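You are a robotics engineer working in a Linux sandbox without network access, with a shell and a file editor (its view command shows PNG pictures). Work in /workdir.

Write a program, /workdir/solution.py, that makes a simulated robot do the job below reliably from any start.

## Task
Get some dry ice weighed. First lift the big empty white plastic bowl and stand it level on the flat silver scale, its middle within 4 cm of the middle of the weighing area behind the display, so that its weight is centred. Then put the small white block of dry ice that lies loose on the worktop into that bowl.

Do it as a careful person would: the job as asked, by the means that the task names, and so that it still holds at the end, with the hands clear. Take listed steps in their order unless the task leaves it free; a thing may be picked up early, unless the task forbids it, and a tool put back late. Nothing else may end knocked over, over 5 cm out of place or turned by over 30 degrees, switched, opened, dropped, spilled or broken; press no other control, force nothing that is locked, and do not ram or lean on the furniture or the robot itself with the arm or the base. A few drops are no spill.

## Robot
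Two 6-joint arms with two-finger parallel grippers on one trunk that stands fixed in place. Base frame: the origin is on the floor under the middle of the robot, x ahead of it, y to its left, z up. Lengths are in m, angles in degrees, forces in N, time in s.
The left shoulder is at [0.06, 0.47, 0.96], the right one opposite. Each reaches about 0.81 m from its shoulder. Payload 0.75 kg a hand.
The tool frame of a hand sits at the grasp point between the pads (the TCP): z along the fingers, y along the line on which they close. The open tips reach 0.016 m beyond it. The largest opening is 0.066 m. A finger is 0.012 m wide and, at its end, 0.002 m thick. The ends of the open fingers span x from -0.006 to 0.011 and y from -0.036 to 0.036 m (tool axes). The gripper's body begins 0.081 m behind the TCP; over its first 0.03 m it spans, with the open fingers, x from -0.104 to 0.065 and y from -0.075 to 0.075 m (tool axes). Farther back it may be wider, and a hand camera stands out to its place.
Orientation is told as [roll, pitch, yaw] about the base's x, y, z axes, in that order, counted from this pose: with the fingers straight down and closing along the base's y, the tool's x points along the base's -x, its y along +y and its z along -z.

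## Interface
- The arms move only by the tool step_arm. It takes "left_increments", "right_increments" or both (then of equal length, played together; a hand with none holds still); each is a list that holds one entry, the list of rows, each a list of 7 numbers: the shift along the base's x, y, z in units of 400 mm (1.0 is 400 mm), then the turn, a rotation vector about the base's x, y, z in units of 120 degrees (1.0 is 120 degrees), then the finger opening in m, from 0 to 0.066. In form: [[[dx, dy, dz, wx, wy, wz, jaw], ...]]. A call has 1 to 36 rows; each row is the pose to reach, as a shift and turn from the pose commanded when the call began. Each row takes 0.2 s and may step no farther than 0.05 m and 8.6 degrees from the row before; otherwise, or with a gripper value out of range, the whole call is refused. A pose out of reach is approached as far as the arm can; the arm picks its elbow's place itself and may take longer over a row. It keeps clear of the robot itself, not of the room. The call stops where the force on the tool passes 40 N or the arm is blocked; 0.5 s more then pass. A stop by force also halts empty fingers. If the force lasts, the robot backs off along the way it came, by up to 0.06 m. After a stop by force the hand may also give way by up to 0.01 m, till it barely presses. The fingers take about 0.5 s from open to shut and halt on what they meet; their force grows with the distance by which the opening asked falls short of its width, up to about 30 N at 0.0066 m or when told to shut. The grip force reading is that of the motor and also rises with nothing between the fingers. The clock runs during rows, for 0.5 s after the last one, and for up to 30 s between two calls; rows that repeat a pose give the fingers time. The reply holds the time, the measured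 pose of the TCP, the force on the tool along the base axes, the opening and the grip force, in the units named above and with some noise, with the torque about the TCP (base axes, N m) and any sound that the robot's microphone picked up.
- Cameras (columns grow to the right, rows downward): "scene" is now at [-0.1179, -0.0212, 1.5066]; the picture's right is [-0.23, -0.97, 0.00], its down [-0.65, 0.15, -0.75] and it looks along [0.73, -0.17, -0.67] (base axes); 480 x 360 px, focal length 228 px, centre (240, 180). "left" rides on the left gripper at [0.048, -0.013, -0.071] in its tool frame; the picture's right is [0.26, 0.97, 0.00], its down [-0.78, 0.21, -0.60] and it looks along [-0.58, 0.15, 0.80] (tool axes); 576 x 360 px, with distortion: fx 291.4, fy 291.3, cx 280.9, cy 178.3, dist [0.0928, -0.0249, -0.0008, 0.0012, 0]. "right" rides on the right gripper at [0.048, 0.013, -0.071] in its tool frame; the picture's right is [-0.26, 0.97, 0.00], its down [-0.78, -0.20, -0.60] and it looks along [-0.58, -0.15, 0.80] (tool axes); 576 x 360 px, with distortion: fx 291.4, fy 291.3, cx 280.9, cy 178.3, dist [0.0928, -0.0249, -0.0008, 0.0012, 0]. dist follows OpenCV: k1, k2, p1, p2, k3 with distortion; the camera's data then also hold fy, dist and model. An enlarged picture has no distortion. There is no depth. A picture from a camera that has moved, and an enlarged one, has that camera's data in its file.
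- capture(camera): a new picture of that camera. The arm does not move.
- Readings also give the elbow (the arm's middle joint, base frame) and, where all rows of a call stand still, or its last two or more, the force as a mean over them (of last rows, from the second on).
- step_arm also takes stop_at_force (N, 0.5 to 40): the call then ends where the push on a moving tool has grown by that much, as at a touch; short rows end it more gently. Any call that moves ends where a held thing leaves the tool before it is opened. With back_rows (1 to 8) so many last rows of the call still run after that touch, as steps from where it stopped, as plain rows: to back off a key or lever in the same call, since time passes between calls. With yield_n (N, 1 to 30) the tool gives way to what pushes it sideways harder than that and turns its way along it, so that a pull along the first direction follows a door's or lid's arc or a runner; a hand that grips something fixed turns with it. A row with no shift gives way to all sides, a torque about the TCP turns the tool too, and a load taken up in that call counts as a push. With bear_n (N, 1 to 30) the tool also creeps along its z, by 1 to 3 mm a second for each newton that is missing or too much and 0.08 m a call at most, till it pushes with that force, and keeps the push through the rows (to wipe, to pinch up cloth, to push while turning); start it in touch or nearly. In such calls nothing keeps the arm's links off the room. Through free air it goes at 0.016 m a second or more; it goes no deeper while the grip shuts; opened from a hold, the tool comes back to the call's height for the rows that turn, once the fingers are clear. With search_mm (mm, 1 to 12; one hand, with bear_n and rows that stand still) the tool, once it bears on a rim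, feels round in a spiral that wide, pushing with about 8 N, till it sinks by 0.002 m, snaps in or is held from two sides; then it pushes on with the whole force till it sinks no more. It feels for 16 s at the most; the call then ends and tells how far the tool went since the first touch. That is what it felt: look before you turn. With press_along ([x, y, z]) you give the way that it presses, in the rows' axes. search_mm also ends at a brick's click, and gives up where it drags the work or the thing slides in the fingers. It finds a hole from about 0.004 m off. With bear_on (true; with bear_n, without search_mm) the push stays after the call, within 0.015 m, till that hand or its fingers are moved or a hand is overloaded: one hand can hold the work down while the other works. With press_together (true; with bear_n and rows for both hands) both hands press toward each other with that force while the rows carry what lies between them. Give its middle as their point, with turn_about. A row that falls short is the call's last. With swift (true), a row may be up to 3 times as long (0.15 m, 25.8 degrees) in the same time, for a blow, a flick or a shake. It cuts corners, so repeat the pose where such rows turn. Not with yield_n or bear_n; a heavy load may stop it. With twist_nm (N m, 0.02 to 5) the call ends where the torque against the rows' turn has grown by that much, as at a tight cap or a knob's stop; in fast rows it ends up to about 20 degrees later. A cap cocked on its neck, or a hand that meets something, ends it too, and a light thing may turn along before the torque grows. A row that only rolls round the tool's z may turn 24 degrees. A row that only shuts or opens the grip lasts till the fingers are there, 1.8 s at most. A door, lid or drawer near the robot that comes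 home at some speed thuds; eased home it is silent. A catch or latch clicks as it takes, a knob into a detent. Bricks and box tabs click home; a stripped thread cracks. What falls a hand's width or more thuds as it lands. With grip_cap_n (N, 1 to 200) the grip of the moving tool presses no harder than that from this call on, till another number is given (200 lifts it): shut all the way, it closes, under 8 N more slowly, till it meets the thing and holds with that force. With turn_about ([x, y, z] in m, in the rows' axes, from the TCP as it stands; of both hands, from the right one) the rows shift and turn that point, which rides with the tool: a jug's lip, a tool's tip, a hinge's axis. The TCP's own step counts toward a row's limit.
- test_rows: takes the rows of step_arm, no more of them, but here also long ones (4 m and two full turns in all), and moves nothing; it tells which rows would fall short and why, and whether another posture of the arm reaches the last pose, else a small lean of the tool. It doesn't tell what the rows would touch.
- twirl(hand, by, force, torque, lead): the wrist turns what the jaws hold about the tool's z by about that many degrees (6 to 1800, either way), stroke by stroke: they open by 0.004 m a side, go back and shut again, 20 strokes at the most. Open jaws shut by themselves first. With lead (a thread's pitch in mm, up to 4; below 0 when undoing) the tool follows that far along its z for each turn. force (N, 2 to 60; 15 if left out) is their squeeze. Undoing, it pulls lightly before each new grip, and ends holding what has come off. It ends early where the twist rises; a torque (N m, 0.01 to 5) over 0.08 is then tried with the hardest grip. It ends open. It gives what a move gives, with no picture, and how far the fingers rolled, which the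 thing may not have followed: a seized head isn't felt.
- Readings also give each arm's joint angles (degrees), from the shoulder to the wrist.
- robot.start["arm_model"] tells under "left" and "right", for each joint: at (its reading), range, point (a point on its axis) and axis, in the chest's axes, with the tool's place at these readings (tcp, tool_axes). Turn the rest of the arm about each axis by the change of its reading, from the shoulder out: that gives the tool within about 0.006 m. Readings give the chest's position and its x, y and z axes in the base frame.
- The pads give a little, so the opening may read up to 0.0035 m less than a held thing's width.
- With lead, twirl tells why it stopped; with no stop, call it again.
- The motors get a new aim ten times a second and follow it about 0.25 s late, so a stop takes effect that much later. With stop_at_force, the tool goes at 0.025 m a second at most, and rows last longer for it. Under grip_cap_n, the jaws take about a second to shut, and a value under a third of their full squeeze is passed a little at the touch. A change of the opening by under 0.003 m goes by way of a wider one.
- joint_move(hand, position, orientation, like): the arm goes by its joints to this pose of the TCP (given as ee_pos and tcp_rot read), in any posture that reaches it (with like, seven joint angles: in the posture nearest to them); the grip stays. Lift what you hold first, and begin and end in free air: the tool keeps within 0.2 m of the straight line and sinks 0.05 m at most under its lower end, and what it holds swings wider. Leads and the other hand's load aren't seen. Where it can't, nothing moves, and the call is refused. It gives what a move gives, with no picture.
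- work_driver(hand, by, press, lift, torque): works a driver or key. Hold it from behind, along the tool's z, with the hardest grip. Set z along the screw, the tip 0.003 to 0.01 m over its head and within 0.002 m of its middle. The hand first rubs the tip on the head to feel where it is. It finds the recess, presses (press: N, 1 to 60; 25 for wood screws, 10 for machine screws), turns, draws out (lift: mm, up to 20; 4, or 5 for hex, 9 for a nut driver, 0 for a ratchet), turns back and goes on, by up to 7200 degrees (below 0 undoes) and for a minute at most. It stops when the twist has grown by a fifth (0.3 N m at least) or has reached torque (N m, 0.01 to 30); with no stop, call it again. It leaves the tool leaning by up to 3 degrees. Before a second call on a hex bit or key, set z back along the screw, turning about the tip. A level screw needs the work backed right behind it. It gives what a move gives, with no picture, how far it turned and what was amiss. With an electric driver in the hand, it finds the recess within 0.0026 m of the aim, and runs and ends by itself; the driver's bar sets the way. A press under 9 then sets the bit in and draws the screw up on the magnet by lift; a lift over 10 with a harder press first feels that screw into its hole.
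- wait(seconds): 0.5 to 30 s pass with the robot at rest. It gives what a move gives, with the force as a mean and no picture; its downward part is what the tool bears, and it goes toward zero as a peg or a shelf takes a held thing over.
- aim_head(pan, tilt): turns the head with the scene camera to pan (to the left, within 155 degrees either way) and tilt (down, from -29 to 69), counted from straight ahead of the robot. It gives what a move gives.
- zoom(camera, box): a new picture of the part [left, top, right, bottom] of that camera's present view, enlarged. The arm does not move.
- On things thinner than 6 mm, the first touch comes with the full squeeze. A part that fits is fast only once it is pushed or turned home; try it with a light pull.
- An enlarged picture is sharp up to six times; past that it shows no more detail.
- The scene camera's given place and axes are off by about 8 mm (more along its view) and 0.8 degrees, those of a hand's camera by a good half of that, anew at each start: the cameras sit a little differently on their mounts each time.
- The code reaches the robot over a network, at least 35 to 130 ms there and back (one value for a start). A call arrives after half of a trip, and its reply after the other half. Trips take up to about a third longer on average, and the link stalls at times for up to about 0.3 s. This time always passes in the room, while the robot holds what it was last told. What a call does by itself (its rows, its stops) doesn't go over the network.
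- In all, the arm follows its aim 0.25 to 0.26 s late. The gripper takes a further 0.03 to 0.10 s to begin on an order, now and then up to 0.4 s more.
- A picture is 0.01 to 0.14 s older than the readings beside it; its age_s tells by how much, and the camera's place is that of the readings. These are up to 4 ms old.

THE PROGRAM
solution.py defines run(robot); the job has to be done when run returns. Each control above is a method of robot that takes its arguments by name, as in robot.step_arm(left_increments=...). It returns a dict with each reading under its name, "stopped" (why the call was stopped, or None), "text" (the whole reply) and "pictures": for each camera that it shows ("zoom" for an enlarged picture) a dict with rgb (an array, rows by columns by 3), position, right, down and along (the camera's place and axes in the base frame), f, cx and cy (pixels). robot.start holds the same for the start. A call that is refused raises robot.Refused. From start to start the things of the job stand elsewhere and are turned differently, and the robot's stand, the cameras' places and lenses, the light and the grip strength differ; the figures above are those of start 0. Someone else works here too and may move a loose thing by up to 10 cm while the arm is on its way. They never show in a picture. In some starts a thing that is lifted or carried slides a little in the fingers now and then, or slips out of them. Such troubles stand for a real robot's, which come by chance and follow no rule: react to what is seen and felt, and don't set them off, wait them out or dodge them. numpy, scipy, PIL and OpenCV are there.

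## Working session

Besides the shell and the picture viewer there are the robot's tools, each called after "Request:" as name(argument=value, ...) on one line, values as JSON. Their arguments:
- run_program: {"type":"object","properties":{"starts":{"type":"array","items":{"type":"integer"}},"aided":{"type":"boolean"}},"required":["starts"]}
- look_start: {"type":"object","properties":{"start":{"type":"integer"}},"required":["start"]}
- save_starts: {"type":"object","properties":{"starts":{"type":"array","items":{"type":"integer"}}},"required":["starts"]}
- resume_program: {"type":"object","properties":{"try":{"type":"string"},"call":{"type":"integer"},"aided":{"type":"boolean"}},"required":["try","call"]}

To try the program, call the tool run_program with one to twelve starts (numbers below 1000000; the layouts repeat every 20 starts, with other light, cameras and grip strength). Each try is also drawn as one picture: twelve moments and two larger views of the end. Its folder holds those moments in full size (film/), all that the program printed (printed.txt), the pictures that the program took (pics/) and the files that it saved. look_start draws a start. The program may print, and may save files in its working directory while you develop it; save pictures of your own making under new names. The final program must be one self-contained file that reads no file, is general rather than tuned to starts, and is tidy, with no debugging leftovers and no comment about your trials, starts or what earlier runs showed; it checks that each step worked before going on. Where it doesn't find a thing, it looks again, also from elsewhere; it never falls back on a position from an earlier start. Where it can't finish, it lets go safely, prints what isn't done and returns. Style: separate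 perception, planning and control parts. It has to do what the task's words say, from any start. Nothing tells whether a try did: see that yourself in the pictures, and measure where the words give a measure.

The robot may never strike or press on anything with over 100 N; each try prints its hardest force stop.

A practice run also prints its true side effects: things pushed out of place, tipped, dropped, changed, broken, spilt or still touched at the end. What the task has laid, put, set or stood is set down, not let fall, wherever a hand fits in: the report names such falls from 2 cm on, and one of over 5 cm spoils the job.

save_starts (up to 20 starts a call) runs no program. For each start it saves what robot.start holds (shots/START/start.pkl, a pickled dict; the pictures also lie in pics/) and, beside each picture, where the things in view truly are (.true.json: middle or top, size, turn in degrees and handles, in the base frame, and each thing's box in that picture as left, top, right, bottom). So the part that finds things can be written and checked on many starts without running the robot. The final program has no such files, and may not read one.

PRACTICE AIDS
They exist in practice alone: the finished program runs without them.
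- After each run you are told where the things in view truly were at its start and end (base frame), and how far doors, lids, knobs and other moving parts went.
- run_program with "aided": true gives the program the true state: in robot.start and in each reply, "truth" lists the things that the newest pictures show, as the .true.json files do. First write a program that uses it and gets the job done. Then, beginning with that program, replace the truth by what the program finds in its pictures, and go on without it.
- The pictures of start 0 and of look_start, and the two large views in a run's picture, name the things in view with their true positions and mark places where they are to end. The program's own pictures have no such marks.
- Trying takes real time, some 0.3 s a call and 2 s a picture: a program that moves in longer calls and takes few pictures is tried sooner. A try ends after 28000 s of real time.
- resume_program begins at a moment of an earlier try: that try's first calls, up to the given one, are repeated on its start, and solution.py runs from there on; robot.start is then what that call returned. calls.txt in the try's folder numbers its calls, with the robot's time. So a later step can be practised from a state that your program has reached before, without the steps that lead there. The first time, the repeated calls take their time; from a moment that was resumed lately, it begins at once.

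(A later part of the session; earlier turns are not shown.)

Request:
run_program(starts=[21,26,30,32,33,34,35,36,37,38,39])

```text
start 21: the program ran to its end; ended at 86 s after 71 calls; force stops 0; side effects: none; picture: runs/010_start21/film.png
truly, at the start (base frame, m): cooling bowl middle [0.458, -0.231, 0.935], turned -90.0 degrees; digital scale pan top [0.401, 0.028, 0.919], turned 0.0 degrees; dry ice lump middle [0.544, 0.219, 0.911], turned -113.0 degrees; heat dial middle [0.508, -0.234, 1.134], turned to 0.0 degrees (shut 0.0, open 270.0); stir dial middle [0.516, -0.301, 1.134], turned to 0.0 degrees (shut 0.0, open 270.0); glass stopper middle [0.451, -0.383, 1.042], turned -102.0 degrees; digital scale middle [0.401, 0.01, 0.91], turned 0.0 degrees; joint clip middle [0.447, -0.383, 1.039], turned -102.0 degrees; hotplate power switch middle [0.578, -0.155, 1.101], turned to -11.0 degrees (shut -11.0, open 11.0); glass stopper middle [0.554, -0.048, 1.075], turned 110.0 degrees; joint clip middle [0.558, -0.046, 1.071], turned 110.0 degrees; digital scale tare button middle [0.456, -0.076, 0.919], slid to -0.0 (shut 0.0, open 0.002); left hotplate cord middle [0.469, -0.133, 0.891]; left hotplate stirrer middle [0.63, -0.236, 1.124], turned -83.0 degrees; side-arm flask middle [0.472, -0.407, 0.978], turned -102.0 degrees; round flask middle [0.553, -0.042, 0.994], turned 110.0 degrees
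truly, at the end (base frame, m): cooling bowl middle [0.386, 0.023, 0.955], turned -44.0 degrees; digital scale pan top [0.401, 0.028, 0.919], turned 0.0 degrees; dry ice lump middle [0.398, 0.017, 0.934], turned -141.0 degrees; glass stopper middle [0.451, -0.383, 1.042], turned -102.0 degrees; joint clip middle [0.447, -0.383, 1.039], turned -102.0 degrees; glass stopper middle [0.437, -0.507, 1.004], turned -156.0 degrees; side-arm flask middle [0.472, -0.407, 0.978], turned -102.0 degrees; side-arm flask middle [0.448, -0.523, 0.947], turned -156.0 degrees; stir dial middle [0.516, -0.301, 1.134], turned to 0.0 degrees (shut 0.0, open 270.0); cork ring middle [0.443, -0.411, 0.915], turned -90.0 degrees; cork ring middle [0.419, -0.544, 0.915], turned -90.0 degrees; flask stopcock middle [0.466, -0.501, 0.937], turned to 0.0 degrees (shut 0.0, open 90.0); heat dial middle [0.52, -0.595, 1.08], turned to 0.0 degrees (shut 0.0, open 270.0); heat dial middle [0.508, -0.234, 1.134], turned to 0.0 degrees (shut 0.0, open 270.0); flask stopcock middle [0.509, -0.425, 0.948], turned to 0.0 degrees (shut 0.0, open 90.0); stir dial middle [0.518, -0.663, 1.08], turned to 0.0 degrees (shut 0.0, open 270.0)
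truly, parts that move: heat dial turns from 0 (shut) to 270 (open) degrees: 0 at the start, 0 to 0 on the way, 0 at the end; stir dial turns from 0 (shut) to 270 (open) degrees: 0 at the start, 0 to 0 on the way, 0 at the end; hotplate power switch turns from -11 (shut) to 11 (open) degrees: -11 at the start, -11 to -11 on the way, -11 at the end; digital scale tare button slides from 0 (shut) to 2 (open) mm: -0 at the start, -0 to -0 on the way, -0 at the end; flask stopcock turns from 0 (shut) to 90 (open) degrees: 0 at the start, 0 to 0 on the way, 0 at the end; heat dial turns from 0 (shut) to 270 (open) degrees: 0 at the start, 0 to 0 on the way, 0 at the end; heat dial turns from 0 (shut) to 270 (open) degrees: 0 at the start, 0 to 0 on the way, 0 at the end; nitrogen valve turns from 0 (shut) to 180 (open) degrees: 0 at the start, 0 to 0 on the way, 0 at the end
Done: the bowl stands centred on the scale, with the dry ice in it.

start 26: the program ran to its end; ended at 104 s after 88 calls; force stops 0; side effects: none; picture: runs/010_start26/film.png
truly, at the start (base frame, m): cooling bowl middle [0.508, -0.281, 0.935], turned -90.0 degrees; digital scale pan top [0.451, -0.022, 0.919], turned 0.0 degrees; dry ice lump middle [0.499, 0.215, 0.911], turned 16.0 degrees; heat dial middle [0.558, -0.284, 1.134], turned to 0.0 degrees (shut 0.0, open 270.0); digital scale tare button middle [0.506, -0.126, 0.919], slid to -0.0 (shut 0.0, open 0.002); digital scale middle [0.451, -0.04, 0.91], turned 0.0 degrees; glass stopper middle [0.501, -0.433, 1.042], turned -102.0 degrees; glass stopper middle [0.604, -0.098, 1.075], turned 110.0 degrees; joint clip middle [0.608, -0.096, 1.071], turned 110.0 degrees; left hotplate cord middle [0.519,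 -0.183, 0.891]; round flask middle [0.603, -0.092, 0.994], turned 110.0 degrees; left hotplate plug middle [0.318, -0.095, 0.786], turned -90.0 degrees; side-arm flask middle [0.522, -0.457, 0.978], turned -102.0 degrees; left hotplate stirrer middle [0.68, -0.286, 1.124], turned -83.0 degrees; nitrogen valve middle [0.307, 0.41, 0.752], turned to 0.0 degrees (shut 0.0, open 180.0); cork ring middle [0.603, -0.09, 0.915], turned -90.0 degrees
truly, at the end (base frame, m): cooling bowl middle [0.463, -0.016, 0.954], turned -63.0 degrees; digital scale pan top [0.451, -0.022, 0.919], turned 0.0 degrees; dry ice lump middle [0.456, -0.019, 0.934], turned -106.0 degrees; glass stopper middle [0.501, -0.433, 1.042], turned -102.0 degrees; joint clip middle [0.497, -0.433, 1.039], turned -102.0 degrees; glass stopper middle [0.487, -0.557, 1.004], turned -156.0 degrees; side-arm flask middle [0.522, -0.457, 0.978], turned -102.0 degrees; stir dial middle [0.566, -0.351, 1.134], turned to 0.0 degrees (shut 0.0, open 270.0); heat dial middle [0.558, -0.284, 1.134], turned to 0.0 degrees (shut 0.0, open 270.0); side-arm flask middle [0.498, -0.573, 0.947], turned -156.0 degrees; cork ring middle [0.493, -0.461, 0.915], turned -90.0 degrees; cork ring middle [0.469, -0.594, 0.915], turned -90.0 degrees; flask stopcock middle [0.516, -0.551, 0.937], turned to 0.0 degrees (shut 0.0, open 90.0); flask stopcock middle [0.559, -0.475, 0.948], turned to 0.0 degrees (shut 0.0, open 90.0); heat dial middle [0.57, -0.645, 1.08], turned to 0.0 degrees (shut 0.0, open 270.0); nitrogen valve middle [0.307, 0.41, 0.752], turned to 0.0 degrees (shut 0.0, open 180.0)
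truly, parts that move: heat dial turns from 0 (shut) to 270 (open) degrees: 0 at the start, 0 to 0 on the way, 0 at the end; digital scale tare button slides from 0 (shut) to 2 (open) mm: -0 at the start, -0 to -0 on the way, -0 at the end; nitrogen valve turns from 0 (shut) to 180 (open) degrees: 0 at the start, 0 to 0 on the way, 0 at the end; flask stopcock turns from 0 (shut) to 90 (open) degrees: 0 at the start, 0 to 0 on the way, 0 at the end; water valve turns from 0 (shut) to 180 (open) degrees: 0 at the start, 0 to 0 on the way, 0 at the end; stir dial turns from 0 (shut) to 270 (open) degrees: 0 at the start, 0 to 0 on the way, 0 at the end; heat dial turns from 0 (shut) to 270 (open) degrees: 0 at the start, 0 to 0 on the way, 0 at the end; heat dial turns from 0 (shut) to 270 (open) degrees: 0 at the start, 0 to 0 on the way, 0 at the end
Done: the bowl stands centred on the scale, with the dry ice in it.

start 30: the program ran to its end; ended at 104 s after 91 calls; force stops 0; side effects: none; picture: runs/010_start30/film.png
truly, at the start (base frame, m): cooling bowl middle [0.508, -0.231, 0.935], turned -90.0 degrees; digital scale pan top [0.451, 0.028, 0.919], turned 0.0 degrees; dry ice lump middle [0.587, 0.101, 0.911], turned 99.0 degrees; digital scale middle [0.451, 0.01, 0.91], turned 0.0 degrees; glass stopper middle [0.501, -0.383, 1.042], turned -102.0 degrees; joint clip middle [0.497, -0.383, 1.039], turned -102.0 degrees; glass stopper middle [0.604, -0.047, 1.075], turned 110.0 degrees; joint clip middle [0.608, -0.046, 1.071], turned 110.0 degrees; digital scale tare button middle [0.506, -0.076, 0.919], slid to -0.0 (shut 0.0, open 0.002); side-arm flask middle [0.522, -0.407, 0.978], turned -102.0 degrees; round flask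 middle [0.603, -0.042, 0.994], turned 110.0 degrees; left hotplate plug middle [0.318, -0.045, 0.786], turned -90.0 degrees; left hotplate cord middle [0.519, -0.133, 0.891]; cork ring middle [0.493, -0.41, 0.915], turned -90.0 degrees; glass stopper middle [0.487, -0.507, 1.004], turned -156.0 degrees; left hotplate stirrer middle [0.68, -0.236, 1.124], turned -83.0 degrees
truly, at the end (base frame, m): cooling bowl middle [0.451, 0.032, 0.955], turned -53.0 degrees; digital scale pan top [0.451, 0.028, 0.919], turned 0.0 degrees; dry ice lump middle [0.446, 0.03, 0.934], turned 136.0 degrees; glass stopper middle [0.501, -0.383, 1.042], turned -102.0 degrees; joint clip middle [0.497, -0.383, 1.039], turned -102.0 degrees; glass stopper middle [0.487, -0.507, 1.004], turned -156.0 degrees; side-arm flask middle [0.522, -0.407, 0.978], turned -102.0 degrees; side-arm flask middle [0.498, -0.523, 0.947], turned -156.0 degrees; stir dial middle [0.566, -0.301, 1.134], turned to 0.0 degrees (shut 0.0, open 270.0); cork ring middle [0.469, -0.544, 0.915], turned -90.0 degrees; cork ring middle [0.493, -0.41, 0.915], turned -90.0 degrees; flask stopcock middle [0.516, -0.501, 0.937], turned to 0.0 degrees (shut 0.0, open 90.0); heat dial middle [0.558, -0.234, 1.134], turned to 0.0 degrees (shut 0.0, open 270.0); heat dial middle [0.57, -0.595, 1.08], turned to 0.0 degrees (shut 0.0, open 270.0); flask stopcock middle [0.56, -0.425, 0.948], turned to 0.0 degrees (shut 0.0, open 90.0); stir dial middle [0.568, -0.663, 1.08], turned to 0.0 degrees (shut 0.0, open 270.0)
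truly, parts that move: digital scale tare button slides from 0 (shut) to 2 (open) mm: -0 at the start, -0 to -0 on the way, -0 at the end; pink jack knob turns from 0 (shut) to 360 (open) degrees: -0.9 at the start, -0.9 to -0.9 on the way, -0.9 at the end; heat dial turns from 0 (shut) to 270 (open) degrees: 0 at the start, 0 to 0 on the way, 0 at the end; stir dial turns from 0 (shut) to 270 (open) degrees: 0 at the start, 0 to 0 on the way, 0 at the end; nitrogen valve turns from 0 (shut) to 180 (open) degrees: 0 at the start, 0 to 0 on the way, 0 at the end; stir dial turns from 0 (shut) to 270 (open) degrees: 0 at the start, 0 to 0 on the way, 0 at the end; flask stopcock turns from 0 (shut) to 90 (open) degrees: 0 at the start, 0 to 0 on the way, 0 at the end; heat dial turns from 0 (shut) to 270 (open) degrees: 0 at the start, 0 to 0 on the way, 0 at the end
Done: the bowl stands centred on the scale, with the dry ice in it.

start 32: the program ran to its end; ended at 132 s after 109 calls; force stops 0; side effects: none; picture: runs/010_start32/film.png
truly, at the start (base frame, m): cooling bowl middle [0.408, -0.281, 0.935], turned -90.0 degrees; digital scale pan top [0.351, -0.022, 0.919], turned 0.0 degrees; dry ice lump middle [0.383, 0.112, 0.911], turned 84.0 degrees; heat dial middle [0.458, -0.284, 1.134], turned to 0.0 degrees (shut 0.0, open 270.0); stir dial middle [0.466, -0.351, 1.134], turned to 0.0 degrees (shut 0.0, open 270.0); hotplate power switch middle [0.528, -0.204, 1.101], turned to -11.0 degrees (shut -11.0, open 11.0); glass stopper middle [0.504, -0.097, 1.075], turned 110.0 degrees; joint clip middle [0.508, -0.096, 1.071], turned 110.0 degrees; digital scale tare button middle [0.406, -0.126, 0.919], slid to -0.0 (shut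 0.0, open 0.002); glass stopper middle [0.401, -0.433, 1.042], turned -102.0 degrees; joint clip middle [0.397, -0.433, 1.039], turned -102.0 degrees; left hotplate cord middle [0.419, -0.183, 0.891]; digital scale middle [0.351, -0.04, 0.91], turned 0.0 degrees; round flask middle [0.503, -0.092, 0.994], turned 110.0 degrees; left hotplate stirrer middle [0.58, -0.286, 1.124], turned -83.0 degrees; pink jack knob middle [0.556, -0.287, 0.991], turned to -0.9 degrees (shut 0.0, open 360.0)
truly, at the end (base frame, m): cooling bowl middle [0.337, -0.028, 0.955], turned -82.0 degrees; digital scale pan top [0.351, -0.022, 0.919], turned 0.0 degrees; dry ice lump middle [0.337, -0.019, 0.934], turned -18.0 degrees; glass stopper middle [0.401, -0.433, 1.042], turned -102.0 degrees; joint clip middle [0.397, -0.433, 1.039], turned -102.0 degrees; stir dial middle [0.466, -0.351, 1.134], turned to 0.0 degrees (shut 0.0, open 270.0); glass stopper middle [0.387, -0.557, 1.004], turned -156.0 degrees; side-arm flask middle [0.422, -0.457, 0.978], turned -102.0 degrees; heat dial middle [0.458, -0.284, 1.134], turned to 0.0 degrees (shut 0.0, open 270.0); side-arm flask middle [0.398, -0.573, 0.947], turned -156.0 degrees; cork ring middle [0.393, -0.46, 0.915], turned -90.0 degrees; flask stopcock middle [0.416, -0.551, 0.937], turned to 0.0 degrees (shut 0.0, open 90.0); flask stopcock middle [0.46, -0.475, 0.948], turned to 0.0 degrees (shut 0.0, open 90.0); cork ring middle [0.369, -0.594, 0.915], turned -90.0 degrees; heat dial middle [0.47, -0.645, 1.08], turned to 0.0 degrees (shut 0.0, open 270.0); hotplate power switch middle [0.551, -0.577, 1.047], turned to -11.0 degrees (shut -11.0, open 11.0)
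truly, parts that move: heat dial turns from 0 (shut) to 270 (open) degrees: 0 at the start, 0 to 0 on the way, 0 at the end; stir dial turns from 0 (shut) to 270 (open) degrees: 0 at the start, 0 to 0 on the way, 0 at the end; hotplate power switch turns from -11 (shut) to 11 (open) degrees: -11 at the start, -11 to -11 on the way, -11 at the end; digital scale tare button slides from 0 (shut) to 2 (open) mm: -0 at the start, -0 to -0 on the way, -0 at the end; pink jack knob turns from 0 (shut) to 360 (open) degrees: -0.9 at the start, -0.9 to -0.9 on the way, -0.9 at the end; heat dial turns from 0 (shut) to 270 (open) degrees: 0 at the start, 0 to 0 on the way, 0 at the end; flask stopcock turns from 0 (shut) to 90 (open) degrees: 0 at the start, 0 to 0 on the way, 0 at the end; heat dial turns from 0 (shut) to 270 (open) degrees: 0 at the start, 0 to 0 on the way, 0 at the end
Looking again, since the bowl isn't where it was.
Looking again, since the bowl isn't seen in the hand.
Done: the bowl stands centred on the scale, with the dry ice in it.

start 33: the program ran to its end; ended at 85 s after 67 calls; force stops 0; side effects: none; picture: runs/010_start33/film.png
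truly, at the start (base frame, m): cooling bowl middle [0.458, -0.231, 0.935], turned -90.0 degrees; digital scale pan top [0.401, 0.028, 0.919], turned 0.0 degrees; dry ice lump middle [0.482, 0.265, 0.911], turned -118.0 degrees; stir dial middle [0.516, -0.301, 1.134], turned to 0.0 degrees (shut 0.0, open 270.0); digital scale tare button middle [0.456, -0.076, 0.919], slid to -0.0 (shut 0.0, open 0.002); glass stopper middle [0.554, -0.048, 1.075], turned 110.0 degrees; digital scale middle [0.401, 0.01, 0.91], turned 0.0 degrees; joint clip middle [0.558, -0.046, 1.071], turned 110.0 degrees; glass stopper middle [0.451, -0.383, 1.042], turned -102.0 degrees; left hotplate cord middle [0.469, -0.133, 0.891]; joint clip middle [0.447, -0.383, 1.039], turned -102.0 degrees; round flask middle [0.553, -0.042, 0.994], turned 110.0 degrees; left hotplate plug middle [0.268, -0.045, 0.786], turned -90.0 degrees; left hotplate stirrer middle [0.63, -0.236, 1.124], turned -83.0 degrees; cork ring middle [0.553, -0.04, 0.915], turned -90.0 degrees; side-arm flask middle [0.472, -0.407, 0.978], turned -102.0 degrees
truly, at the end (base frame, m): cooling bowl middle [0.388, 0.033, 0.955], turned -46.0 degrees; digital scale pan top [0.401, 0.028, 0.919], turned 0.0 degrees; dry ice lump middle [0.386, 0.041, 0.934], turned -136.0 degrees; glass stopper middle [0.451, -0.383, 1.042], turned -102.0 degrees; joint clip middle [0.447, -0.383, 1.039], turned -102.0 degrees; glass stopper middle [0.437, -0.507, 1.004], turned -156.0 degrees; side-arm flask middle [0.472, -0.407, 0.978], turned -102.0 degrees; side-arm flask middle [0.448, -0.523, 0.947], turned -156.0 degrees; stir dial middle [0.516, -0.301, 1.134], turned to 0.0 degrees (shut 0.0, open 270.0); cork ring middle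 [0.443, -0.411, 0.915], turned -90.0 degrees; cork ring middle [0.419, -0.544, 0.915], turned -90.0 degrees; flask stopcock middle [0.466, -0.501, 0.937], turned to 0.0 degrees (shut 0.0, open 90.0); heat dial middle [0.52, -0.595, 1.08], turned to 0.0 degrees (shut 0.0, open 270.0); heat dial middle [0.508, -0.234, 1.134], turned to 0.0 degrees (shut 0.0, open 270.0); flask stopcock middle [0.509, -0.425, 0.948], turned to 0.0 degrees (shut 0.0, open 90.0); stir dial middle [0.518, -0.663, 1.08], turned to 0.0 degrees (shut 0.0, open 270.0)
truly, parts that move: stir dial turns from 0 (shut) to 270 (open) degrees: 0 at the start, 0 to 0 on the way, 0 at the end; digital scale tare button slides from 0 (shut) to 2 (open) mm: -0 at the start, -0 to -0 on the way, -0 at the end; stir dial turns from 0 (shut) to 270 (open) degrees: 0 at the start, 0 to 0 on the way, 0 at the end; flask stopcock turns from 0 (shut) to 90 (open) degrees: 0 at the start, 0 to 0 on the way, 0 at the end; heat dial turns from 0 (shut) to 270 (open) degrees: 0 at the start, 0 to 0 on the way, 0 at the end; stir dial turns from 0 (shut) to 270 (open) degrees: 0 at the start, 0 to 0 on the way, 0 at the end; nitrogen valve turns from 0 (shut) to 180 (open) degrees: 0 at the start, 0 to 0 on the way, 0 at the end; gold jack knob turns from 0 (shut) to 360 (open) degrees: -0.9 at the start, -0.9 to -0.9 on the way, -0.9 at the end
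Done: the bowl stands centred on the scale, with the dry ice in it.

start 34: the program ran to its end; ended at 85 s after 66 calls; force stops 0; side effects: none; picture: runs/010_start34/film.png
truly, at the start (base frame, m): cooling bowl middle [0.458, -0.231, 0.935], turned -90.0 degrees; digital scale pan top [0.401, 0.028, 0.919], turned 0.0 degrees; dry ice lump middle [0.371, 0.184, 0.911], turned -123.0 degrees; heat dial middle [0.508, -0.234, 1.134], turned to 0.0 degrees (shut 0.0, open 270.0); glass stopper middle [0.451, -0.383, 1.042], turned -102.0 degrees; joint clip middle [0.447, -0.383, 1.039], turned -102.0 degrees; digital scale middle [0.401, 0.01, 0.91], turned 0.0 degrees; glass stopper middle [0.554, -0.048, 1.075], turned 110.0 degrees; joint clip middle [0.558, -0.046, 1.071], turned 110.0 degrees; digital scale tare button middle [0.456, -0.076, 0.919], slid to -0.0 (shut 0.0, open 0.002); left hotplate cord middle [0.469, -0.133, 0.891]; left hotplate stirrer middle [0.63, -0.236, 1.124], turned -83.0 degrees; side-arm flask middle [0.472, -0.407, 0.978], turned -102.0 degrees; round flask middle [0.553, -0.042, 0.994], turned 110.0 degrees; pink jack knob middle [0.606, -0.238, 0.991], turned to -0.9 degrees (shut 0.0, open 360.0); jack crossbar middle [0.617, -0.236, 0.991], slid to -0.0 (shut -0.2, open 0.2)
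truly, at the end (base frame, m): cooling bowl middle [0.4, 0.034, 0.955], turned -93.0 degrees; digital scale pan top [0.401, 0.028, 0.919], turned 0.0 degrees; dry ice lump middle [0.386, 0.045, 0.934], turned -118.0 degrees; glass stopper middle [0.437, -0.507, 1.004], turned -156.0 degrees; joint clip middle [0.45, -0.354, 1.024], turned -99.0 degrees; glass stopper middle [0.454, -0.352, 1.027], turned -99.0 degrees; side-arm flask middle [0.474, -0.396, 0.973], turned -99.0 degrees; side-arm flask middle [0.448, -0.523, 0.947], turned -156.0 degrees; stir dial middle [0.516, -0.301, 1.134], turned to 0.0 degrees (shut 0.0, open 270.0); cork ring middle [0.419, -0.544, 0.915], turned -90.0 degrees; cork ring middle [0.444, -0.408, 0.915], turned -89.0 degrees; flask stopcock middle [0.466, -0.501, 0.937], turned to -0.0 degrees (shut 0.0, open 90.0); heat dial middle [0.52, -0.595, 1.08], turned to 0.0 degrees (shut 0.0, open 270.0); heat dial middle [0.508, -0.234, 1.134], turned to 0.0 degrees (shut 0.0, open 270.0); flask stopcock middle [0.511, -0.42, 0.948], turned to 0.0 degrees (shut 0.0, open 90.0); stir dial middle [0.518, -0.663, 1.08], turned to 0.0 degrees (shut 0.0, open 270.0)
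truly, parts that move: heat dial turns from 0 (shut) to 270 (open) degrees: 0 at the start, 0 to 0 on the way, 0 at the end; digital scale tare button slides from 0 (shut) to 2 (open) mm: -0 at the start, -0 to -0 on the way, -0 at the end; pink jack knob turns from 0 (shut) to 360 (open) degrees: -0.9 at the start, -0.9 to -0.9 on the way, -0.9 at the end; jack crossbar slides from -200 (shut) to 200 (open) mm: -0 at the start, -0 to -0 on the way, -0 at the end; stir dial turns from 0 (shut) to 270 (open) degrees: 0 at the start, 0 to 0 on the way, 0 at the end; hotplate power switch turns from -11 (shut) to 11 (open) degrees: -11 at the start, -11 to -11 on the way, -11 at the end; nitrogen valve turns from 0 (shut) to 180 (open) degrees: 0 at the start, 0 to 0 on the way, 0 at the end; gold jack knob turns from 0 (shut) to 360 (open) degrees: -0.9 at the start, -0.9 to -0.9 on the way, -0.9 at the end
Done: the bowl stands centred on the scale, with the dry ice in it.

start 35: the program ran to its end; ended at 85 s after 67 calls; force stops 0; side effects: none; picture: runs/010_start35/film.png
truly, at the start (base frame, m): cooling bowl middle [0.408, -0.231, 0.935], turned -90.0 degrees; digital scale pan top [0.351, 0.028, 0.919], turned 0.0 degrees; dry ice lump middle [0.396, 0.238, 0.911], turned 163.0 degrees; heat dial middle [0.458, -0.234, 1.134], turned to 0.0 degrees (shut 0.0, open 270.0); stir dial middle [0.466, -0.301, 1.134], turned to 0.0 degrees (shut 0.0, open 270.0); glass stopper middle [0.401, -0.383, 1.042], turned -102.0 degrees; hotplate power switch middle [0.528, -0.155, 1.101], turned to -11.0 degrees (shut -11.0, open 11.0); glass stopper middle [0.504, -0.048, 1.075], turned 110.0 degrees; digital scale middle [0.351, 0.01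, 0.91], turned 0.0 degrees; joint clip middle [0.508, -0.046, 1.071], turned 110.0 degrees; left hotplate stirrer middle [0.58, -0.236, 1.124], turned -83.0 degrees; left hotplate cord middle [0.419, -0.133, 0.891]; side-arm flask middle [0.422, -0.407, 0.978], turned -102.0 degrees; pink jack knob middle [0.556, -0.238, 0.991], turned to -0.9 degrees (shut 0.0, open 360.0); round flask middle [0.503, -0.042, 0.994], turned 110.0 degrees; jack crossbar middle [0.567, -0.236, 0.991], slid to -0.0 (shut -0.2, open 0.2)
truly, at the end (base frame, m): cooling bowl middle [0.346, 0.028, 0.955], turned -56.0 degrees; digital scale pan top [0.351, 0.028, 0.919], turned 0.0 degrees; dry ice lump middle [0.35, 0.037, 0.934], turned 127.0 degrees; glass stopper middle [0.401, -0.383, 1.042], turned -102.0 degrees; joint clip middle [0.397, -0.383, 1.039], turned -102.0 degrees; glass stopper middle [0.387, -0.507, 1.004], turned -156.0 degrees; side-arm flask middle [0.422, -0.407, 0.978], turned -102.0 degrees; stir dial middle [0.466, -0.301, 1.134], turned to 0.0 degrees (shut 0.0, open 270.0); side-arm flask middle [0.398, -0.523, 0.947], turned -156.0 degrees; heat dial middle [0.458, -0.234, 1.134], turned to 0.0 degrees (shut 0.0, open 270.0); cork ring middle [0.393, -0.411, 0.915], turned -90.0 degrees; heat dial middle [0.47, -0.595, 1.08], turned to 0.0 degrees (shut 0.0, open 270.0); flask stopcock middle [0.416, -0.501, 0.937], turned to 0.0 degrees (shut 0.0, open 90.0); cork ring middle [0.369, -0.544, 0.915], turned -90.0 degrees; flask stopcock middle [0.459, -0.425, 0.948], turned to 0.0 degrees (shut 0.0, open 90.0); hotplate power switch middle [0.551, -0.527, 1.047], turned to -11.0 degrees (shut -11.0, open 11.0)
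truly, parts that move: heat dial turns from 0 (shut) to 270 (open) degrees: 0 at the start, 0 to 0 on the way, 0 at the end; stir dial turns from 0 (shut) to 270 (open) degrees: 0 at the start, 0 to 0 on the way, 0 at the end; hotplate power switch turns from -11 (shut) to 11 (open) degrees: -11 at the start, -11 to -11 on the way, -11 at the end; pink jack knob turns from 0 (shut) to 360 (open) degrees: -0.9 at the start, -0.9 to -0.9 on the way, -0.9 at the end; jack crossbar slides from -200 (shut) to 200 (open) mm: -0 at the start, -0 to -0 on the way, -0 at the end; flask stopcock turns from 0 (shut) to 90 (open) degrees: 0 at the start, 0 to 0 on the way, 0 at the end; gold jack knob turns from 0 (shut) to 360 (open) degrees: -0.9 at the start, -0.9 to -0.9 on the way, -0.9 at the end; heat dial turns from 0 (shut) to 270 (open) degrees: 0 at the start, 0 to 0 on the way, 0 at the end
Done: the bowl stands centred on the scale, with the dry ice in it.

start 36: the program ran to its end; ended at 85 s after 64 calls; force stops 0; side effects: none; picture: runs/010_start36/film.png
truly, at the start (base frame, m): cooling bowl middle [0.408, -0.281, 0.935], turned -90.0 degrees; digital scale pan top [0.351, -0.022, 0.919], turned 0.0 degrees; dry ice lump middle [0.332, 0.112, 0.911], turned -108.0 degrees; heat dial middle [0.458, -0.284, 1.134], turned to 0.0 degrees (shut 0.0, open 270.0); stir dial middle [0.466, -0.351, 1.134], turned to 0.0 degrees (shut 0.0, open 270.0); glass stopper middle [0.401, -0.433, 1.042], turned -102.0 degrees; side-arm flask middle [0.422, -0.457, 0.978], turned -102.0 degrees; left hotplate stirrer middle [0.58, -0.286, 1.124], turned -83.0 degrees; glass stopper middle [0.504, -0.098, 1.075], turned 110.0 degrees; cork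 ring middle [0.393, -0.461, 0.915], turned -90.0 degrees; digital scale tare button middle [0.406, -0.126, 0.919], slid to -0.0 (shut 0.0, open 0.002); pink jack knob middle [0.556, -0.288, 0.991], turned to -0.9 degrees (shut 0.0, open 360.0); left hotplate cord middle [0.419, -0.183, 0.891]; glass stopper middle [0.387, -0.557, 1.004], turned -156.0 degrees; jack crossbar middle [0.567, -0.286, 0.991], slid to -0.0 (shut -0.2, open 0.2); round flask middle [0.503, -0.092, 0.994], turned 110.0 degrees
truly, at the end (base frame, m): cooling bowl middle [0.342, -0.023, 0.955], turned -57.0 degrees; digital scale pan top [0.351, -0.022, 0.919], turned 0.0 degrees; dry ice lump middle [0.346, -0.028, 0.934], turned 176.0 degrees; glass stopper middle [0.401, -0.433, 1.042], turned -102.0 degrees; joint clip middle [0.397, -0.433, 1.039], turned -102.0 degrees; stir dial middle [0.466, -0.351, 1.134], turned to 0.0 degrees (shut 0.0, open 270.0); glass stopper middle [0.387, -0.557, 1.004], turned -156.0 degrees; side-arm flask middle [0.422, -0.457, 0.978], turned -102.0 degrees; heat dial middle [0.458, -0.284, 1.134], turned to 0.0 degrees (shut 0.0, open 270.0); side-arm flask middle [0.398, -0.573, 0.947], turned -156.0 degrees; cork ring middle [0.393, -0.461, 0.915], turned -90.0 degrees; flask stopcock middle [0.416, -0.551, 0.937], turned to 0.0 degrees (shut 0.0, open 90.0); flask stopcock middle [0.459, -0.475, 0.948], turned to 0.0 degrees (shut 0.0, open 90.0); cork ring middle [0.369, -0.594, 0.915], turned -90.0 degrees; heat dial middle [0.47, -0.645, 1.08], turned to 0.0 degrees (shut 0.0, open 270.0); hotplate power switch middle [0.551, -0.577, 1.047], turned to -11.0 degrees (shut -11.0, open 11.0)
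truly, parts that move: heat dial turns from 0 (shut) to 270 (open) degrees: 0 at the start, 0 to 0 on the way, 0 at the end; stir dial turns from 0 (shut) to 270 (open) degrees: 0 at the start, 0 to 0 on the way, 0 at the end; digital scale tare button slides from 0 (shut) to 2 (open) mm: -0 at the start, -0 to -0 on the way, -0 at the end; pink jack knob turns from 0 (shut) to 360 (open) degrees: -0.9 at the start, -0.9 to -0.9 on the way, -0.9 at the end; jack crossbar slides from -200 (shut) to 200 (open) mm: -0 at the start, -0 to -0 on the way, -0 at the end; stir dial turns from 0 (shut) to 270 (open) degrees: 0 at the start, 0 to 0 on the way, 0 at the end; heat dial turns from 0 (shut) to 270 (open) degrees: 0 at the start, 0 to 0 on the way, 0 at the end; flask stopcock turns from 0 (shut) to 90 (open) degrees: 0 at the start, 0 to 0 on the way, 0 at the end
Done: the bowl stands centred on the scale, with the dry ice in it.

start 37: the program ran to its end; ended at 155 s after 120 calls; force stops 3, the hardest at 40 N; side effects: none; picture: runs/010_start37/film.png
truly, at the start (base frame, m): cooling bowl middle [0.458, -0.281, 0.935], turned -90.0 degrees; digital scale pan top [0.401, -0.022, 0.919], turned 0.0 degrees; dry ice lump middle [0.372, 0.263, 0.911], turned -103.0 degrees; heat dial middle [0.508, -0.284, 1.134], turned to 0.0 degrees (shut 0.0, open 270.0); digital scale middle [0.401, -0.04, 0.91], turned 0.0 degrees; glass stopper middle [0.554, -0.098, 1.075], turned 110.0 degrees; digital scale tare button middle [0.456, -0.126, 0.919], slid to -0.0 (shut 0.0, open 0.002); joint clip middle [0.558, -0.096, 1.071], turned 110.0 degrees; left hotplate cord middle [0.469, -0.183, 0.891]; round flask middle [0.553, -0.092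, 0.994], turned 110.0 degrees; left hotplate plug middle [0.268, -0.095, 0.786], turned -90.0 degrees; glass stopper middle [0.451, -0.433, 1.042], turned -102.0 degrees; joint clip middle [0.447, -0.433, 1.039], turned -102.0 degrees; cork ring middle [0.553, -0.09, 0.915], turned -90.0 degrees; glass stopper middle [0.516, 0.771, 1.026], turned -90.0 degrees; left hotplate stirrer middle [0.63, -0.286, 1.124], turned -83.0 degrees
truly, at the end (base frame, m): cooling bowl middle [0.387, -0.018, 0.955], turned -58.0 degrees; digital scale pan top [0.401, -0.022, 0.919], turned 0.0 degrees; dry ice lump middle [0.386, -0.015, 0.934], turned -145.0 degrees; glass stopper middle [0.451, -0.433, 1.042], turned -102.0 degrees; joint clip middle [0.447, -0.433, 1.039], turned -102.0 degrees; glass stopper middle [0.437, -0.557, 1.004], turned -156.0 degrees; stir dial middle [0.516, -0.351, 1.134], turned to 0.0 degrees (shut 0.0, open 270.0); side-arm flask middle [0.472, -0.457, 0.978], turned -102.0 degrees; heat dial middle [0.508, -0.284, 1.134], turned to 0.0 degrees (shut 0.0, open 270.0); side-arm flask middle [0.448, -0.573, 0.947], turned -156.0 degrees; cork ring middle [0.443, -0.461, 0.915], turned -90.0 degrees; flask stopcock middle [0.466, -0.551, 0.937], turned to 0.0 degrees (shut 0.0, open 90.0); cork ring middle [0.419, -0.594, 0.915], turned -90.0 degrees; flask stopcock middle [0.509, -0.475, 0.948], turned to 0.0 degrees (shut 0.0, open 90.0); heat dial middle [0.52, -0.645, 1.08], turned to 0.0 degrees (shut 0.0, open 270.0); stir dial middle [0.518, -0.713, 1.08], turned to 0.0 degrees (shut 0.0, open 270.0)
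truly, parts that move: heat dial turns from 0 (shut) to 270 (open) degrees: 0 at the start, 0 to 0 on the way, 0 at the end; digital scale tare button slides from 0 (shut) to 2 (open) mm: -0 at the start, -0 to -0 on the way, -0 at the end; pink jack knob turns from 0 (shut) to 360 (open) degrees: -0.9 at the start, -0.9 to -0.9 on the way, -0.9 at the end; heat dial turns from 0 (shut) to 270 (open) degrees: 0 at the start, 0 to 0 on the way, 0 at the end; heat dial turns from 0 (shut) to 270 (open) degrees: 0 at the start, 0 to 0 on the way, 0 at the end; stir dial turns from 0 (shut) to 270 (open) degrees: 0 at the start, 0 to 0 on the way, 0 at the end; nitrogen valve turns from 0 (shut) to 180 (open) degrees: 0 at the start, 0 to 0 on the way, 0 at the end; water valve turns from 0 (shut) to 180 (open) degrees: 0 at the start, 0 to 0 on the way, 0 at the end
Looking again, since the left arm stopped: stopped in row 1 (left hand): the force on the tool passed its limit at 40 N (the readings are from after the stop); the commanded pose is now the measured one.
Looking again, since the left arm stopped: stopped in row 1 (left hand): the force on the tool passed its limit at 40 N (the readings are from after the stop); the commanded pose is now the measured one.
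Looking again, since the left arm stopped: stopped in row 1 (left hand): the force on the tool passed its limit at 40 N (the readings are from after the stop); the commanded pose is now the measured one.
Done: the bowl stands centred on the scale, with the dry ice in it.

start 38: the program ran to its end; ended at 92 s after 74 calls; force stops 0; side effects: none; picture: runs/010_start38/film.png
truly, at the start (base frame, m): cooling bowl middle [0.508, -0.231, 0.935], turned -90.0 degrees; digital scale pan top [0.451, 0.028, 0.919], turned 0.0 degrees; dry ice lump middle [0.498, 0.298, 0.911], turned -113.0 degrees; digital scale middle [0.451, 0.01, 0.91], turned 0.0 degrees; digital scale tare button middle [0.506, -0.076, 0.919], slid to -0.0 (shut 0.0, open 0.002); glass stopper middle [0.604, -0.048, 1.075], turned 110.0 degrees; joint clip middle [0.608, -0.046, 1.071], turned 110.0 degrees; glass stopper middle [0.501, -0.383, 1.042], turned -102.0 degrees; left hotplate cord middle [0.519, -0.133, 0.891]; left hotplate plug middle [0.318, -0.045, 0.786], turned -90.0 degrees; round flask middle [0.603, -0.042, 0.994], turned 110.0 degrees; side-arm flask middle [0.522, -0.407, 0.978], turned -102.0 degrees; cork ring middle [0.603, -0.04, 0.915], turned -90.0 degrees; left hotplate stirrer middle [0.68, -0.236, 1.124], turned -83.0 degrees; cork ring middle [0.493, -0.411, 0.915], turned -90.0 degrees; pink jack knob middle [0.656, -0.238, 0.991], turned to -0.9 degrees (shut 0.0, open 360.0)
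truly, at the end (base frame, m): cooling bowl middle [0.457, 0.04, 0.955], turned -59.0 degrees; digital scale pan top [0.451, 0.028, 0.919], turned 0.0 degrees; dry ice lump middle [0.45, 0.05, 0.934], turned -136.0 degrees; glass stopper middle [0.501, -0.383, 1.042], turned -102.0 degrees; joint clip middle [0.497, -0.383, 1.039], turned -102.0 degrees; glass stopper middle [0.487, -0.507, 1.004], turned -156.0 degrees; side-arm flask middle [0.522, -0.407, 0.978], turned -102.0 degrees; side-arm flask middle [0.498, -0.523, 0.947], turned -156.0 degrees; stir dial middle [0.566, -0.301, 1.134], turned to 0.0 degrees (shut 0.0, open 270.0); cork ring middle [0.469, -0.544, 0.915], turned -90.0 degrees; cork ring middle [0.493, -0.411, 0.915], turned -90.0 degrees; flask stopcock middle [0.516, -0.501, 0.937], turned to 0.0 degrees (shut 0.0, open 90.0); heat dial middle [0.57, -0.595, 1.08], turned to 0.0 degrees (shut 0.0, open 270.0); heat dial middle [0.558, -0.234, 1.134], turned to 0.0 degrees (shut 0.0, open 270.0); flask stopcock middle [0.559, -0.425, 0.948], turned to 0.0 degrees (shut 0.0, open 90.0); stir dial middle [0.568, -0.663, 1.08], turned to 0.0 degrees (shut 0.0, open 270.0)
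truly, parts that move: digital scale tare button slides from 0 (shut) to 2 (open) mm: -0 at the start, -0 to -0 on the way, -0 at the end; pink jack knob turns from 0 (shut) to 360 (open) degrees: -0.9 at the start, -0.9 to -0.9 on the way, -0.9 at the end; nitrogen valve turns from 0 (shut) to 180 (open) degrees: 0 at the start, 0 to 0 on the way, 0 at the end; heat dial turns from 0 (shut) to 270 (open) degrees: 0 at the start, 0 to 0 on the way, 0 at the end; stir dial turns from 0 (shut) to 270 (open) degrees: 0 at the start, 0 to 0 on the way, 0 at the end; stir dial turns from 0 (shut) to 270 (open) degrees: 0 at the start, 0 to 0 on the way, 0 at the end; flask stopcock turns from 0 (shut) to 90 (open) degrees: 0 at the start, 0 to 0 on the way, 0 at the end; heat dial turns from 0 (shut) to 270 (open) degrees: 0 at the start, 0 to 0 on the way, 0 at the end
Done: the bowl stands centred on the scale, with the dry ice in it.

start 39: the program ran to its end; ended at 85 s after 76 calls; force stops 0; side effects: none; picture: runs/010_start39/film.png
truly, at the start (base frame, m): cooling bowl middle [0.458, -0.281, 0.935], turned -90.0 degrees; digital scale pan top [0.401, -0.022, 0.919], turned 0.0 degrees; dry ice lump middle [0.45, 0.187, 0.911], turned -31.0 degrees; glass stopper middle [0.451, -0.433, 1.042], turned -102.0 degrees; glass stopper middle [0.554, -0.097, 1.075], turned 110.0 degrees; digital scale tare button middle [0.456, -0.126, 0.919], slid to -0.0 (shut 0.0, open 0.002); joint clip middle [0.558, -0.096, 1.071], turned 110.0 degrees; digital scale middle [0.401, -0.04, 0.91], turned 0.0 degrees; left hotplate cord middle [0.469, -0.183, 0.891]; round flask middle [0.553, -0.092, 0.994], turned 110.0 degrees; left hotplate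 stirrer middle [0.63, -0.286, 1.124], turned -83.0 degrees; side-arm flask middle [0.472, -0.457, 0.978], turned -102.0 degrees; pink jack knob middle [0.606, -0.287, 0.991], turned to -0.9 degrees (shut 0.0, open 360.0); jack crossbar middle [0.617, -0.286, 0.991], slid to -0.0 (shut -0.2, open 0.2); cork ring middle [0.553, -0.09, 0.915], turned -90.0 degrees; left hotplate plug middle [0.268, -0.095, 0.786], turned -90.0 degrees
truly, at the end (base frame, m): cooling bowl middle [0.407, -0.02, 0.954], turned -59.0 degrees; digital scale pan top [0.401, -0.022, 0.919], turned 0.0 degrees; dry ice lump middle [0.404, -0.005, 0.934], turned 31.0 degrees; glass stopper middle [0.451, -0.433, 1.042], turned -102.0 degrees; joint clip middle [0.447, -0.433, 1.039], turned -102.0 degrees; glass stopper middle [0.437, -0.557, 1.004], turned -156.0 degrees; stir dial middle [0.516, -0.351, 1.134], turned to 0.0 degrees (shut 0.0, open 270.0); side-arm flask middle [0.472, -0.457, 0.978], turned -102.0 degrees; heat dial middle [0.508, -0.284, 1.134], turned to 0.0 degrees (shut 0.0, open 270.0); side-arm flask middle [0.448, -0.573, 0.947], turned -156.0 degrees; cork ring middle [0.443, -0.46, 0.915], turned -90.0 degrees; flask stopcock middle [0.466, -0.551, 0.937], turned to 0.0 degrees (shut 0.0, open 90.0); cork ring middle [0.419, -0.594, 0.915], turned -90.0 degrees; flask stopcock middle [0.51, -0.475, 0.948], turned to 0.0 degrees (shut 0.0, open 90.0); heat dial middle [0.52, -0.645, 1.08], turned to 0.0 degrees (shut 0.0, open 270.0); stir dial middle [0.518, -0.713, 1.08], turned to 0.0 degrees (shut 0.0, open 270.0)
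truly, parts that move: digital scale tare button slides from 0 (shut) to 2 (open) mm: -0 at the start, -0 to -0 on the way, -0 at the end; pink jack knob turns from 0 (shut) to 360 (open) degrees: -0.9 at the start, -0.9 to -0.9 on the way, -0.9 at the end; jack crossbar slides from -200 (shut) to 200 (open) mm: -0 at the start, -0 to -0 on the way, -0 at the end; flask stopcock turns from 0 (shut) to 90 (open) degrees: 0 at the start, 0 to 0 on the way, 0 at the end; nitrogen valve turns from 0 (shut) to 180 (open) degrees: 0 at the start, 0 to 0 on the way, 0 at the end; water valve turns from 0 (shut) to 180 (open) degrees: 0 at the start, 0 to 0 on the way, 0 at the end; gold jack knob turns from 0 (shut) to 360 (open) degrees: -0.9 at the start, -0.9 to -0.9 on the way, -0.9 at the end; stir dial turns from 0 (shut) to 270 (open) degrees: 0 at the start, 0 to 0 on the way, 0 at the end
Done: the bowl stands centred on the scale, with the dry ice in it.
```

```bash
cd /workdir; sed -n 1,36p runs/010_start34/trace.txt | cut -c1-140 | grep -v "match_\|pic"; echo; grep -v "match_\|pic" runs/010_start37/trace.txt | grep -B9 -A3 -m1 "PRINT Look" | cut -c1-170; echo;  grep -v "pic" runs/010_start32/trace.txt | grep -B9 "PRINT Look" | cut -c1-150; grep -h TEXT runs/010*/trace.txt | cut -c1-500 | head -3; grep -h "plan_bowl" runs/010*/trace.txt
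```

```text
1 travel l 3.4 [0.2126, 0.4416, 1.175] [-0.8, -0.1, 0.2] F [8.1, -2.8, 11.1] w 0.0658 0.0   
2 travel r 6.4 [0.2128, -0.44, 1.1755] [0.6, -0.1, 0.0] F [7.3, 3.9, 7.9] w 0.066 0.1   
   _find_bowl (, P([461, -224, 899] yaw 0 tilt 1.4))
   _find_scale P([397, 16, 900] yaw 91 tilt 0.0)
   ice_near P([363, 188, 900] yaw 58 tilt 0.0)
   _find_loose_ice P([363, 188, 900] yaw 58 tilt 0.0)
   is_ice_in_the_way False
   plan_bowl BowlPlan(right ['P([460, -223, 939] yaw 60 tilt 0.0)', 'P([388, 39, 939] yaw 60 tilt 0.0)'] n6)
8 travel r 16.4 [0.3945, -0.333, 1.0226] [-28.0, -0.6, 150.4] F [0.8, -0.1, 7.3] w 0.066 0.0   
   bowl_from_hand P([462, -241, 898] yaw 60 tilt 1.8)
   bowl_near P([459, -223, 900] yaw 60 tilt 0.0)
11  r 17.9 [0.4099, -0.331, 0.9805] [-27.9, 1.5, 149.9] F [1.8, -0.4, 8.9] w 0.0524 0.1   
   bowl_from_hand P([458, -222, 898] yaw 60 tilt 1.7)
13  r 19.9 [0.4178, -0.3094, 0.9426] [-28.3, 1.8, 150.2] F [-0.1, -0.8, 11.7] w 0.0524 0.0   
14 grasp r 21.4 [0.418, -0.3091, 0.9419] [-28.2, 1.8, 150.3] F [-1.9, -1.7, 9.6] w 0.0128 29.6   
15  r 22.6 [0.4143, -0.3103, 0.9593] [-26.1, -0.3, 150.3] F [-0.5, -0.2, -11.3] w 0.0128 29.8   
16  r 23.8 [0.4176, -0.3089, 0.9798] [-27.9, 1.4, 150.1] F [2.8, 0.3, -10.5] w 0.0128 29.8   
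   held_bowl P([460, -222, 942] yaw 60 tilt 2.5)
18  r 25.5 [0.4036, -0.2578, 0.9924] [-26.7, 2.6, 150.1] F [-10.7, -6.7, -4.7] w 0.0128 30.0   

   ice_from_hand P([370, 258, 896] yaw 75 tilt 0.0)
   ice_near P([374, 264, 900] yaw 77 tilt 0.0)
   plan_ice_release Landing(P([375, -3, 942] yaw 37 tilt 173.0) yaw -40)
49  l 57.3 [0.3691, 0.2578, 0.9619] [0.4, -0.1, -105.5] F [2.2, -0.8, 6.4] w 0.0519 0.1   
   ice_from_hand P([375, 265, 898] yaw 75 tilt 0.0)
51  l 59.5 [0.3709, 0.2562, 0.9166] [0.4, 0.1, -105.6] F [5.8, -3.2, 19.7] w 0.0527 1.7   
52  l 60.2 [0.371, 0.2563, 0.9166] [0.3, -0.1, -105.5] F [0.7, -2.4, 22.2] w 0.0527 2.3   
53  l 61.1 [0.3711, 0.2564, 0.9166] [0.6, -0.4, -105.5] F [-0.6, 0.9, 23.9] w 0.0524 2.3   
54 grasp l 61.9 [0.3705, 0.2566, 0.9169] [0.5, -0.4, -105.2] F [2.6, -1.9, 0.7] w 0.0373 0.0   stopped in row 1 (left hand): the force on the tool passed its limit at 40 
PRINT Looking again, since the left arm stopped: stopped in row 1 (left hand): the force on the tool passed its limit at 40 N (the readings are from after the stop); the 
55 release l 63.2 [0.372, 0.2569, 0.9181] [0.9, -0.4, -105.3] F [6.0, -2.4, 1.1] w 0.0617 0.2   
56 fly l 65.1 [0.3695, 0.2583, 0.9768] [-1.1, 0.2, -105.5] F [0.9, 0.5, -10.0] w 0.0625 0.1   
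57 travel l 70.3 [0.2143, 0.4366, 1.1734] [0.7, 0.3, -0.9] F [7.3, -3.0, 8.4] w 0.0625 0.1   

   ice_near P([368, 121, 900] yaw 83 tilt 0.0)
   _find_loose_ice P([368, 121, 900] yaw 83 tilt 0.0)
   is_ice_in_the_way False
   plan_bowl BowlPlan(right ['P([391, -262, 939] yaw 15 tilt 0.0)', 'P([326, -10, 939] yaw 45 tilt 0.0)'] n7)
9 travel r 13.6 [0.2684, -0.2959, 1.0216] [-27.9, -0.3, 105.2] F [3.7, 1.2, 6.2] w 0.066 0.0   
   match_bowl S(P([409, -292, 897] yaw 15 tilt 1.2) seen 0.48 sup 1.00)
   bowl_from_hand P([409, -292, 897] yaw 15 tilt 1.2)
   match_bowl S(P([396, -267, 892] yaw 15 tilt 0.0) seen 0.24 sup 1.00)
   bowl_near None
PRINT Looking again, since the bowl isn't where it was.
--
25 grasp r 32.3 [0.3286, -0.2912, 0.9407] [-28.4, 1.2, 90.1] F [-2.2, -2.0, 1.0] w 0.0125 32.7   
26  r 33.5 [0.3271, -0.2942, 0.9676] [-27.0, 2.6, 90.2] F [-0.5, 1.1, -11.0] w 0.0125 33.1   
27  r 34.2 [0.3294, -0.2919, 0.9789] [-28.3, 1.1, 90.1] F [1.3, 0.6, -10.0] w 0.0125 33.1   
   match_bowl S(P([404, -270, 930] yaw -1 tilt 2.0) seen 0.32 sup 1.00)
   held_bowl P([395, -265, 941] yaw -1 tilt 2.0)
29  r 35.6 [0.2904, -0.2663, 0.9858] [-27.1, 0.6, 97.7] F [9.7, 9.9, 0.9] w 0.0125 32.9   
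30  r 36.4 [0.2857, -0.269, 0.9804] [-26.6, 1.4, 98.3] F [8.0, 7.0, 0.8] w 0.0125 32.5   
   match_bowl S(P([355, -234, 932] yaw 8 tilt 1.3) seen 0.24 sup 1.00)
   held_bowl None
PRINT Looking again, since the bowl isn't seen in the hand.
   plan_bowl BowlPlan(right ['P([444, -223, 939] yaw 15 tilt 0.0)', 'P([374, 38, 939] yaw 60 tilt 0.0)'] n7)
   plan_bowl BowlPlan(right ['P([530, -265, 939] yaw 15 tilt 0.0)', 'P([465, 3, 939] yaw 45 tilt 0.0)'] n7)
   plan_bowl BowlPlan(right ['P([505, -232, 939] yaw 15 tilt 0.0)', 'P([441, 35, 939] yaw 45 tilt 0.0)'] n7)
   plan_bowl BowlPlan(right ['P([391, -262, 939] yaw 15 tilt 0.0)', 'P([326, -10, 939] yaw 45 tilt 0.0)'] n7)
   plan_bowl BowlPlan(right ['P([391, -262, 939] yaw 0 tilt 0.0)', 'P([325, -10, 939] yaw 45 tilt 0.0)'] n7)
   plan_bowl BowlPlan(right ['P([356, -228, 939] yaw 45 tilt 0.0)', 'P([325, -11, 939] yaw 45 tilt 0.0)'] n7)
   plan_bowl BowlPlan(right ['P([461, -211, 939] yaw 15 tilt 0.0)', 'P([399, 53, 939] yaw 60 tilt 0.0)'] n7)
   plan_bowl BowlPlan(right ['P([460, -223, 939] yaw 60 tilt 0.0)', 'P([388, 39, 939] yaw 60 tilt 0.0)'] n6)
   plan_bowl BowlPlan(right ['P([409, -241, 939] yaw 15 tilt 0.0)', 'P([339, 18, 939] yaw 45 tilt 0.0)'] n7)
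   plan_bowl BowlPlan(right ['P([418, -280, 939] yaw 15 tilt 0.0)', 'P([354, -22, 939] yaw 45 tilt 0.0)'] n7)
   plan_bowl BowlPlan(right ['P([450, -272, 939] yaw 15 tilt 0.0)', 'P([390, -12, 939] yaw 45 tilt 0.0)'] n7)
   plan_bowl BowlPlan(right ['P([518, -239, 939] yaw 15 tilt 0.0)', 'P([451, 20, 939] yaw 45 tilt 0.0)'] n7)
   plan_bowl BowlPlan(right ['P([453, -297, 939] yaw 15 tilt 0.0)', 'P([386, -34, 939] yaw 45 tilt 0.0)'] n7)
```

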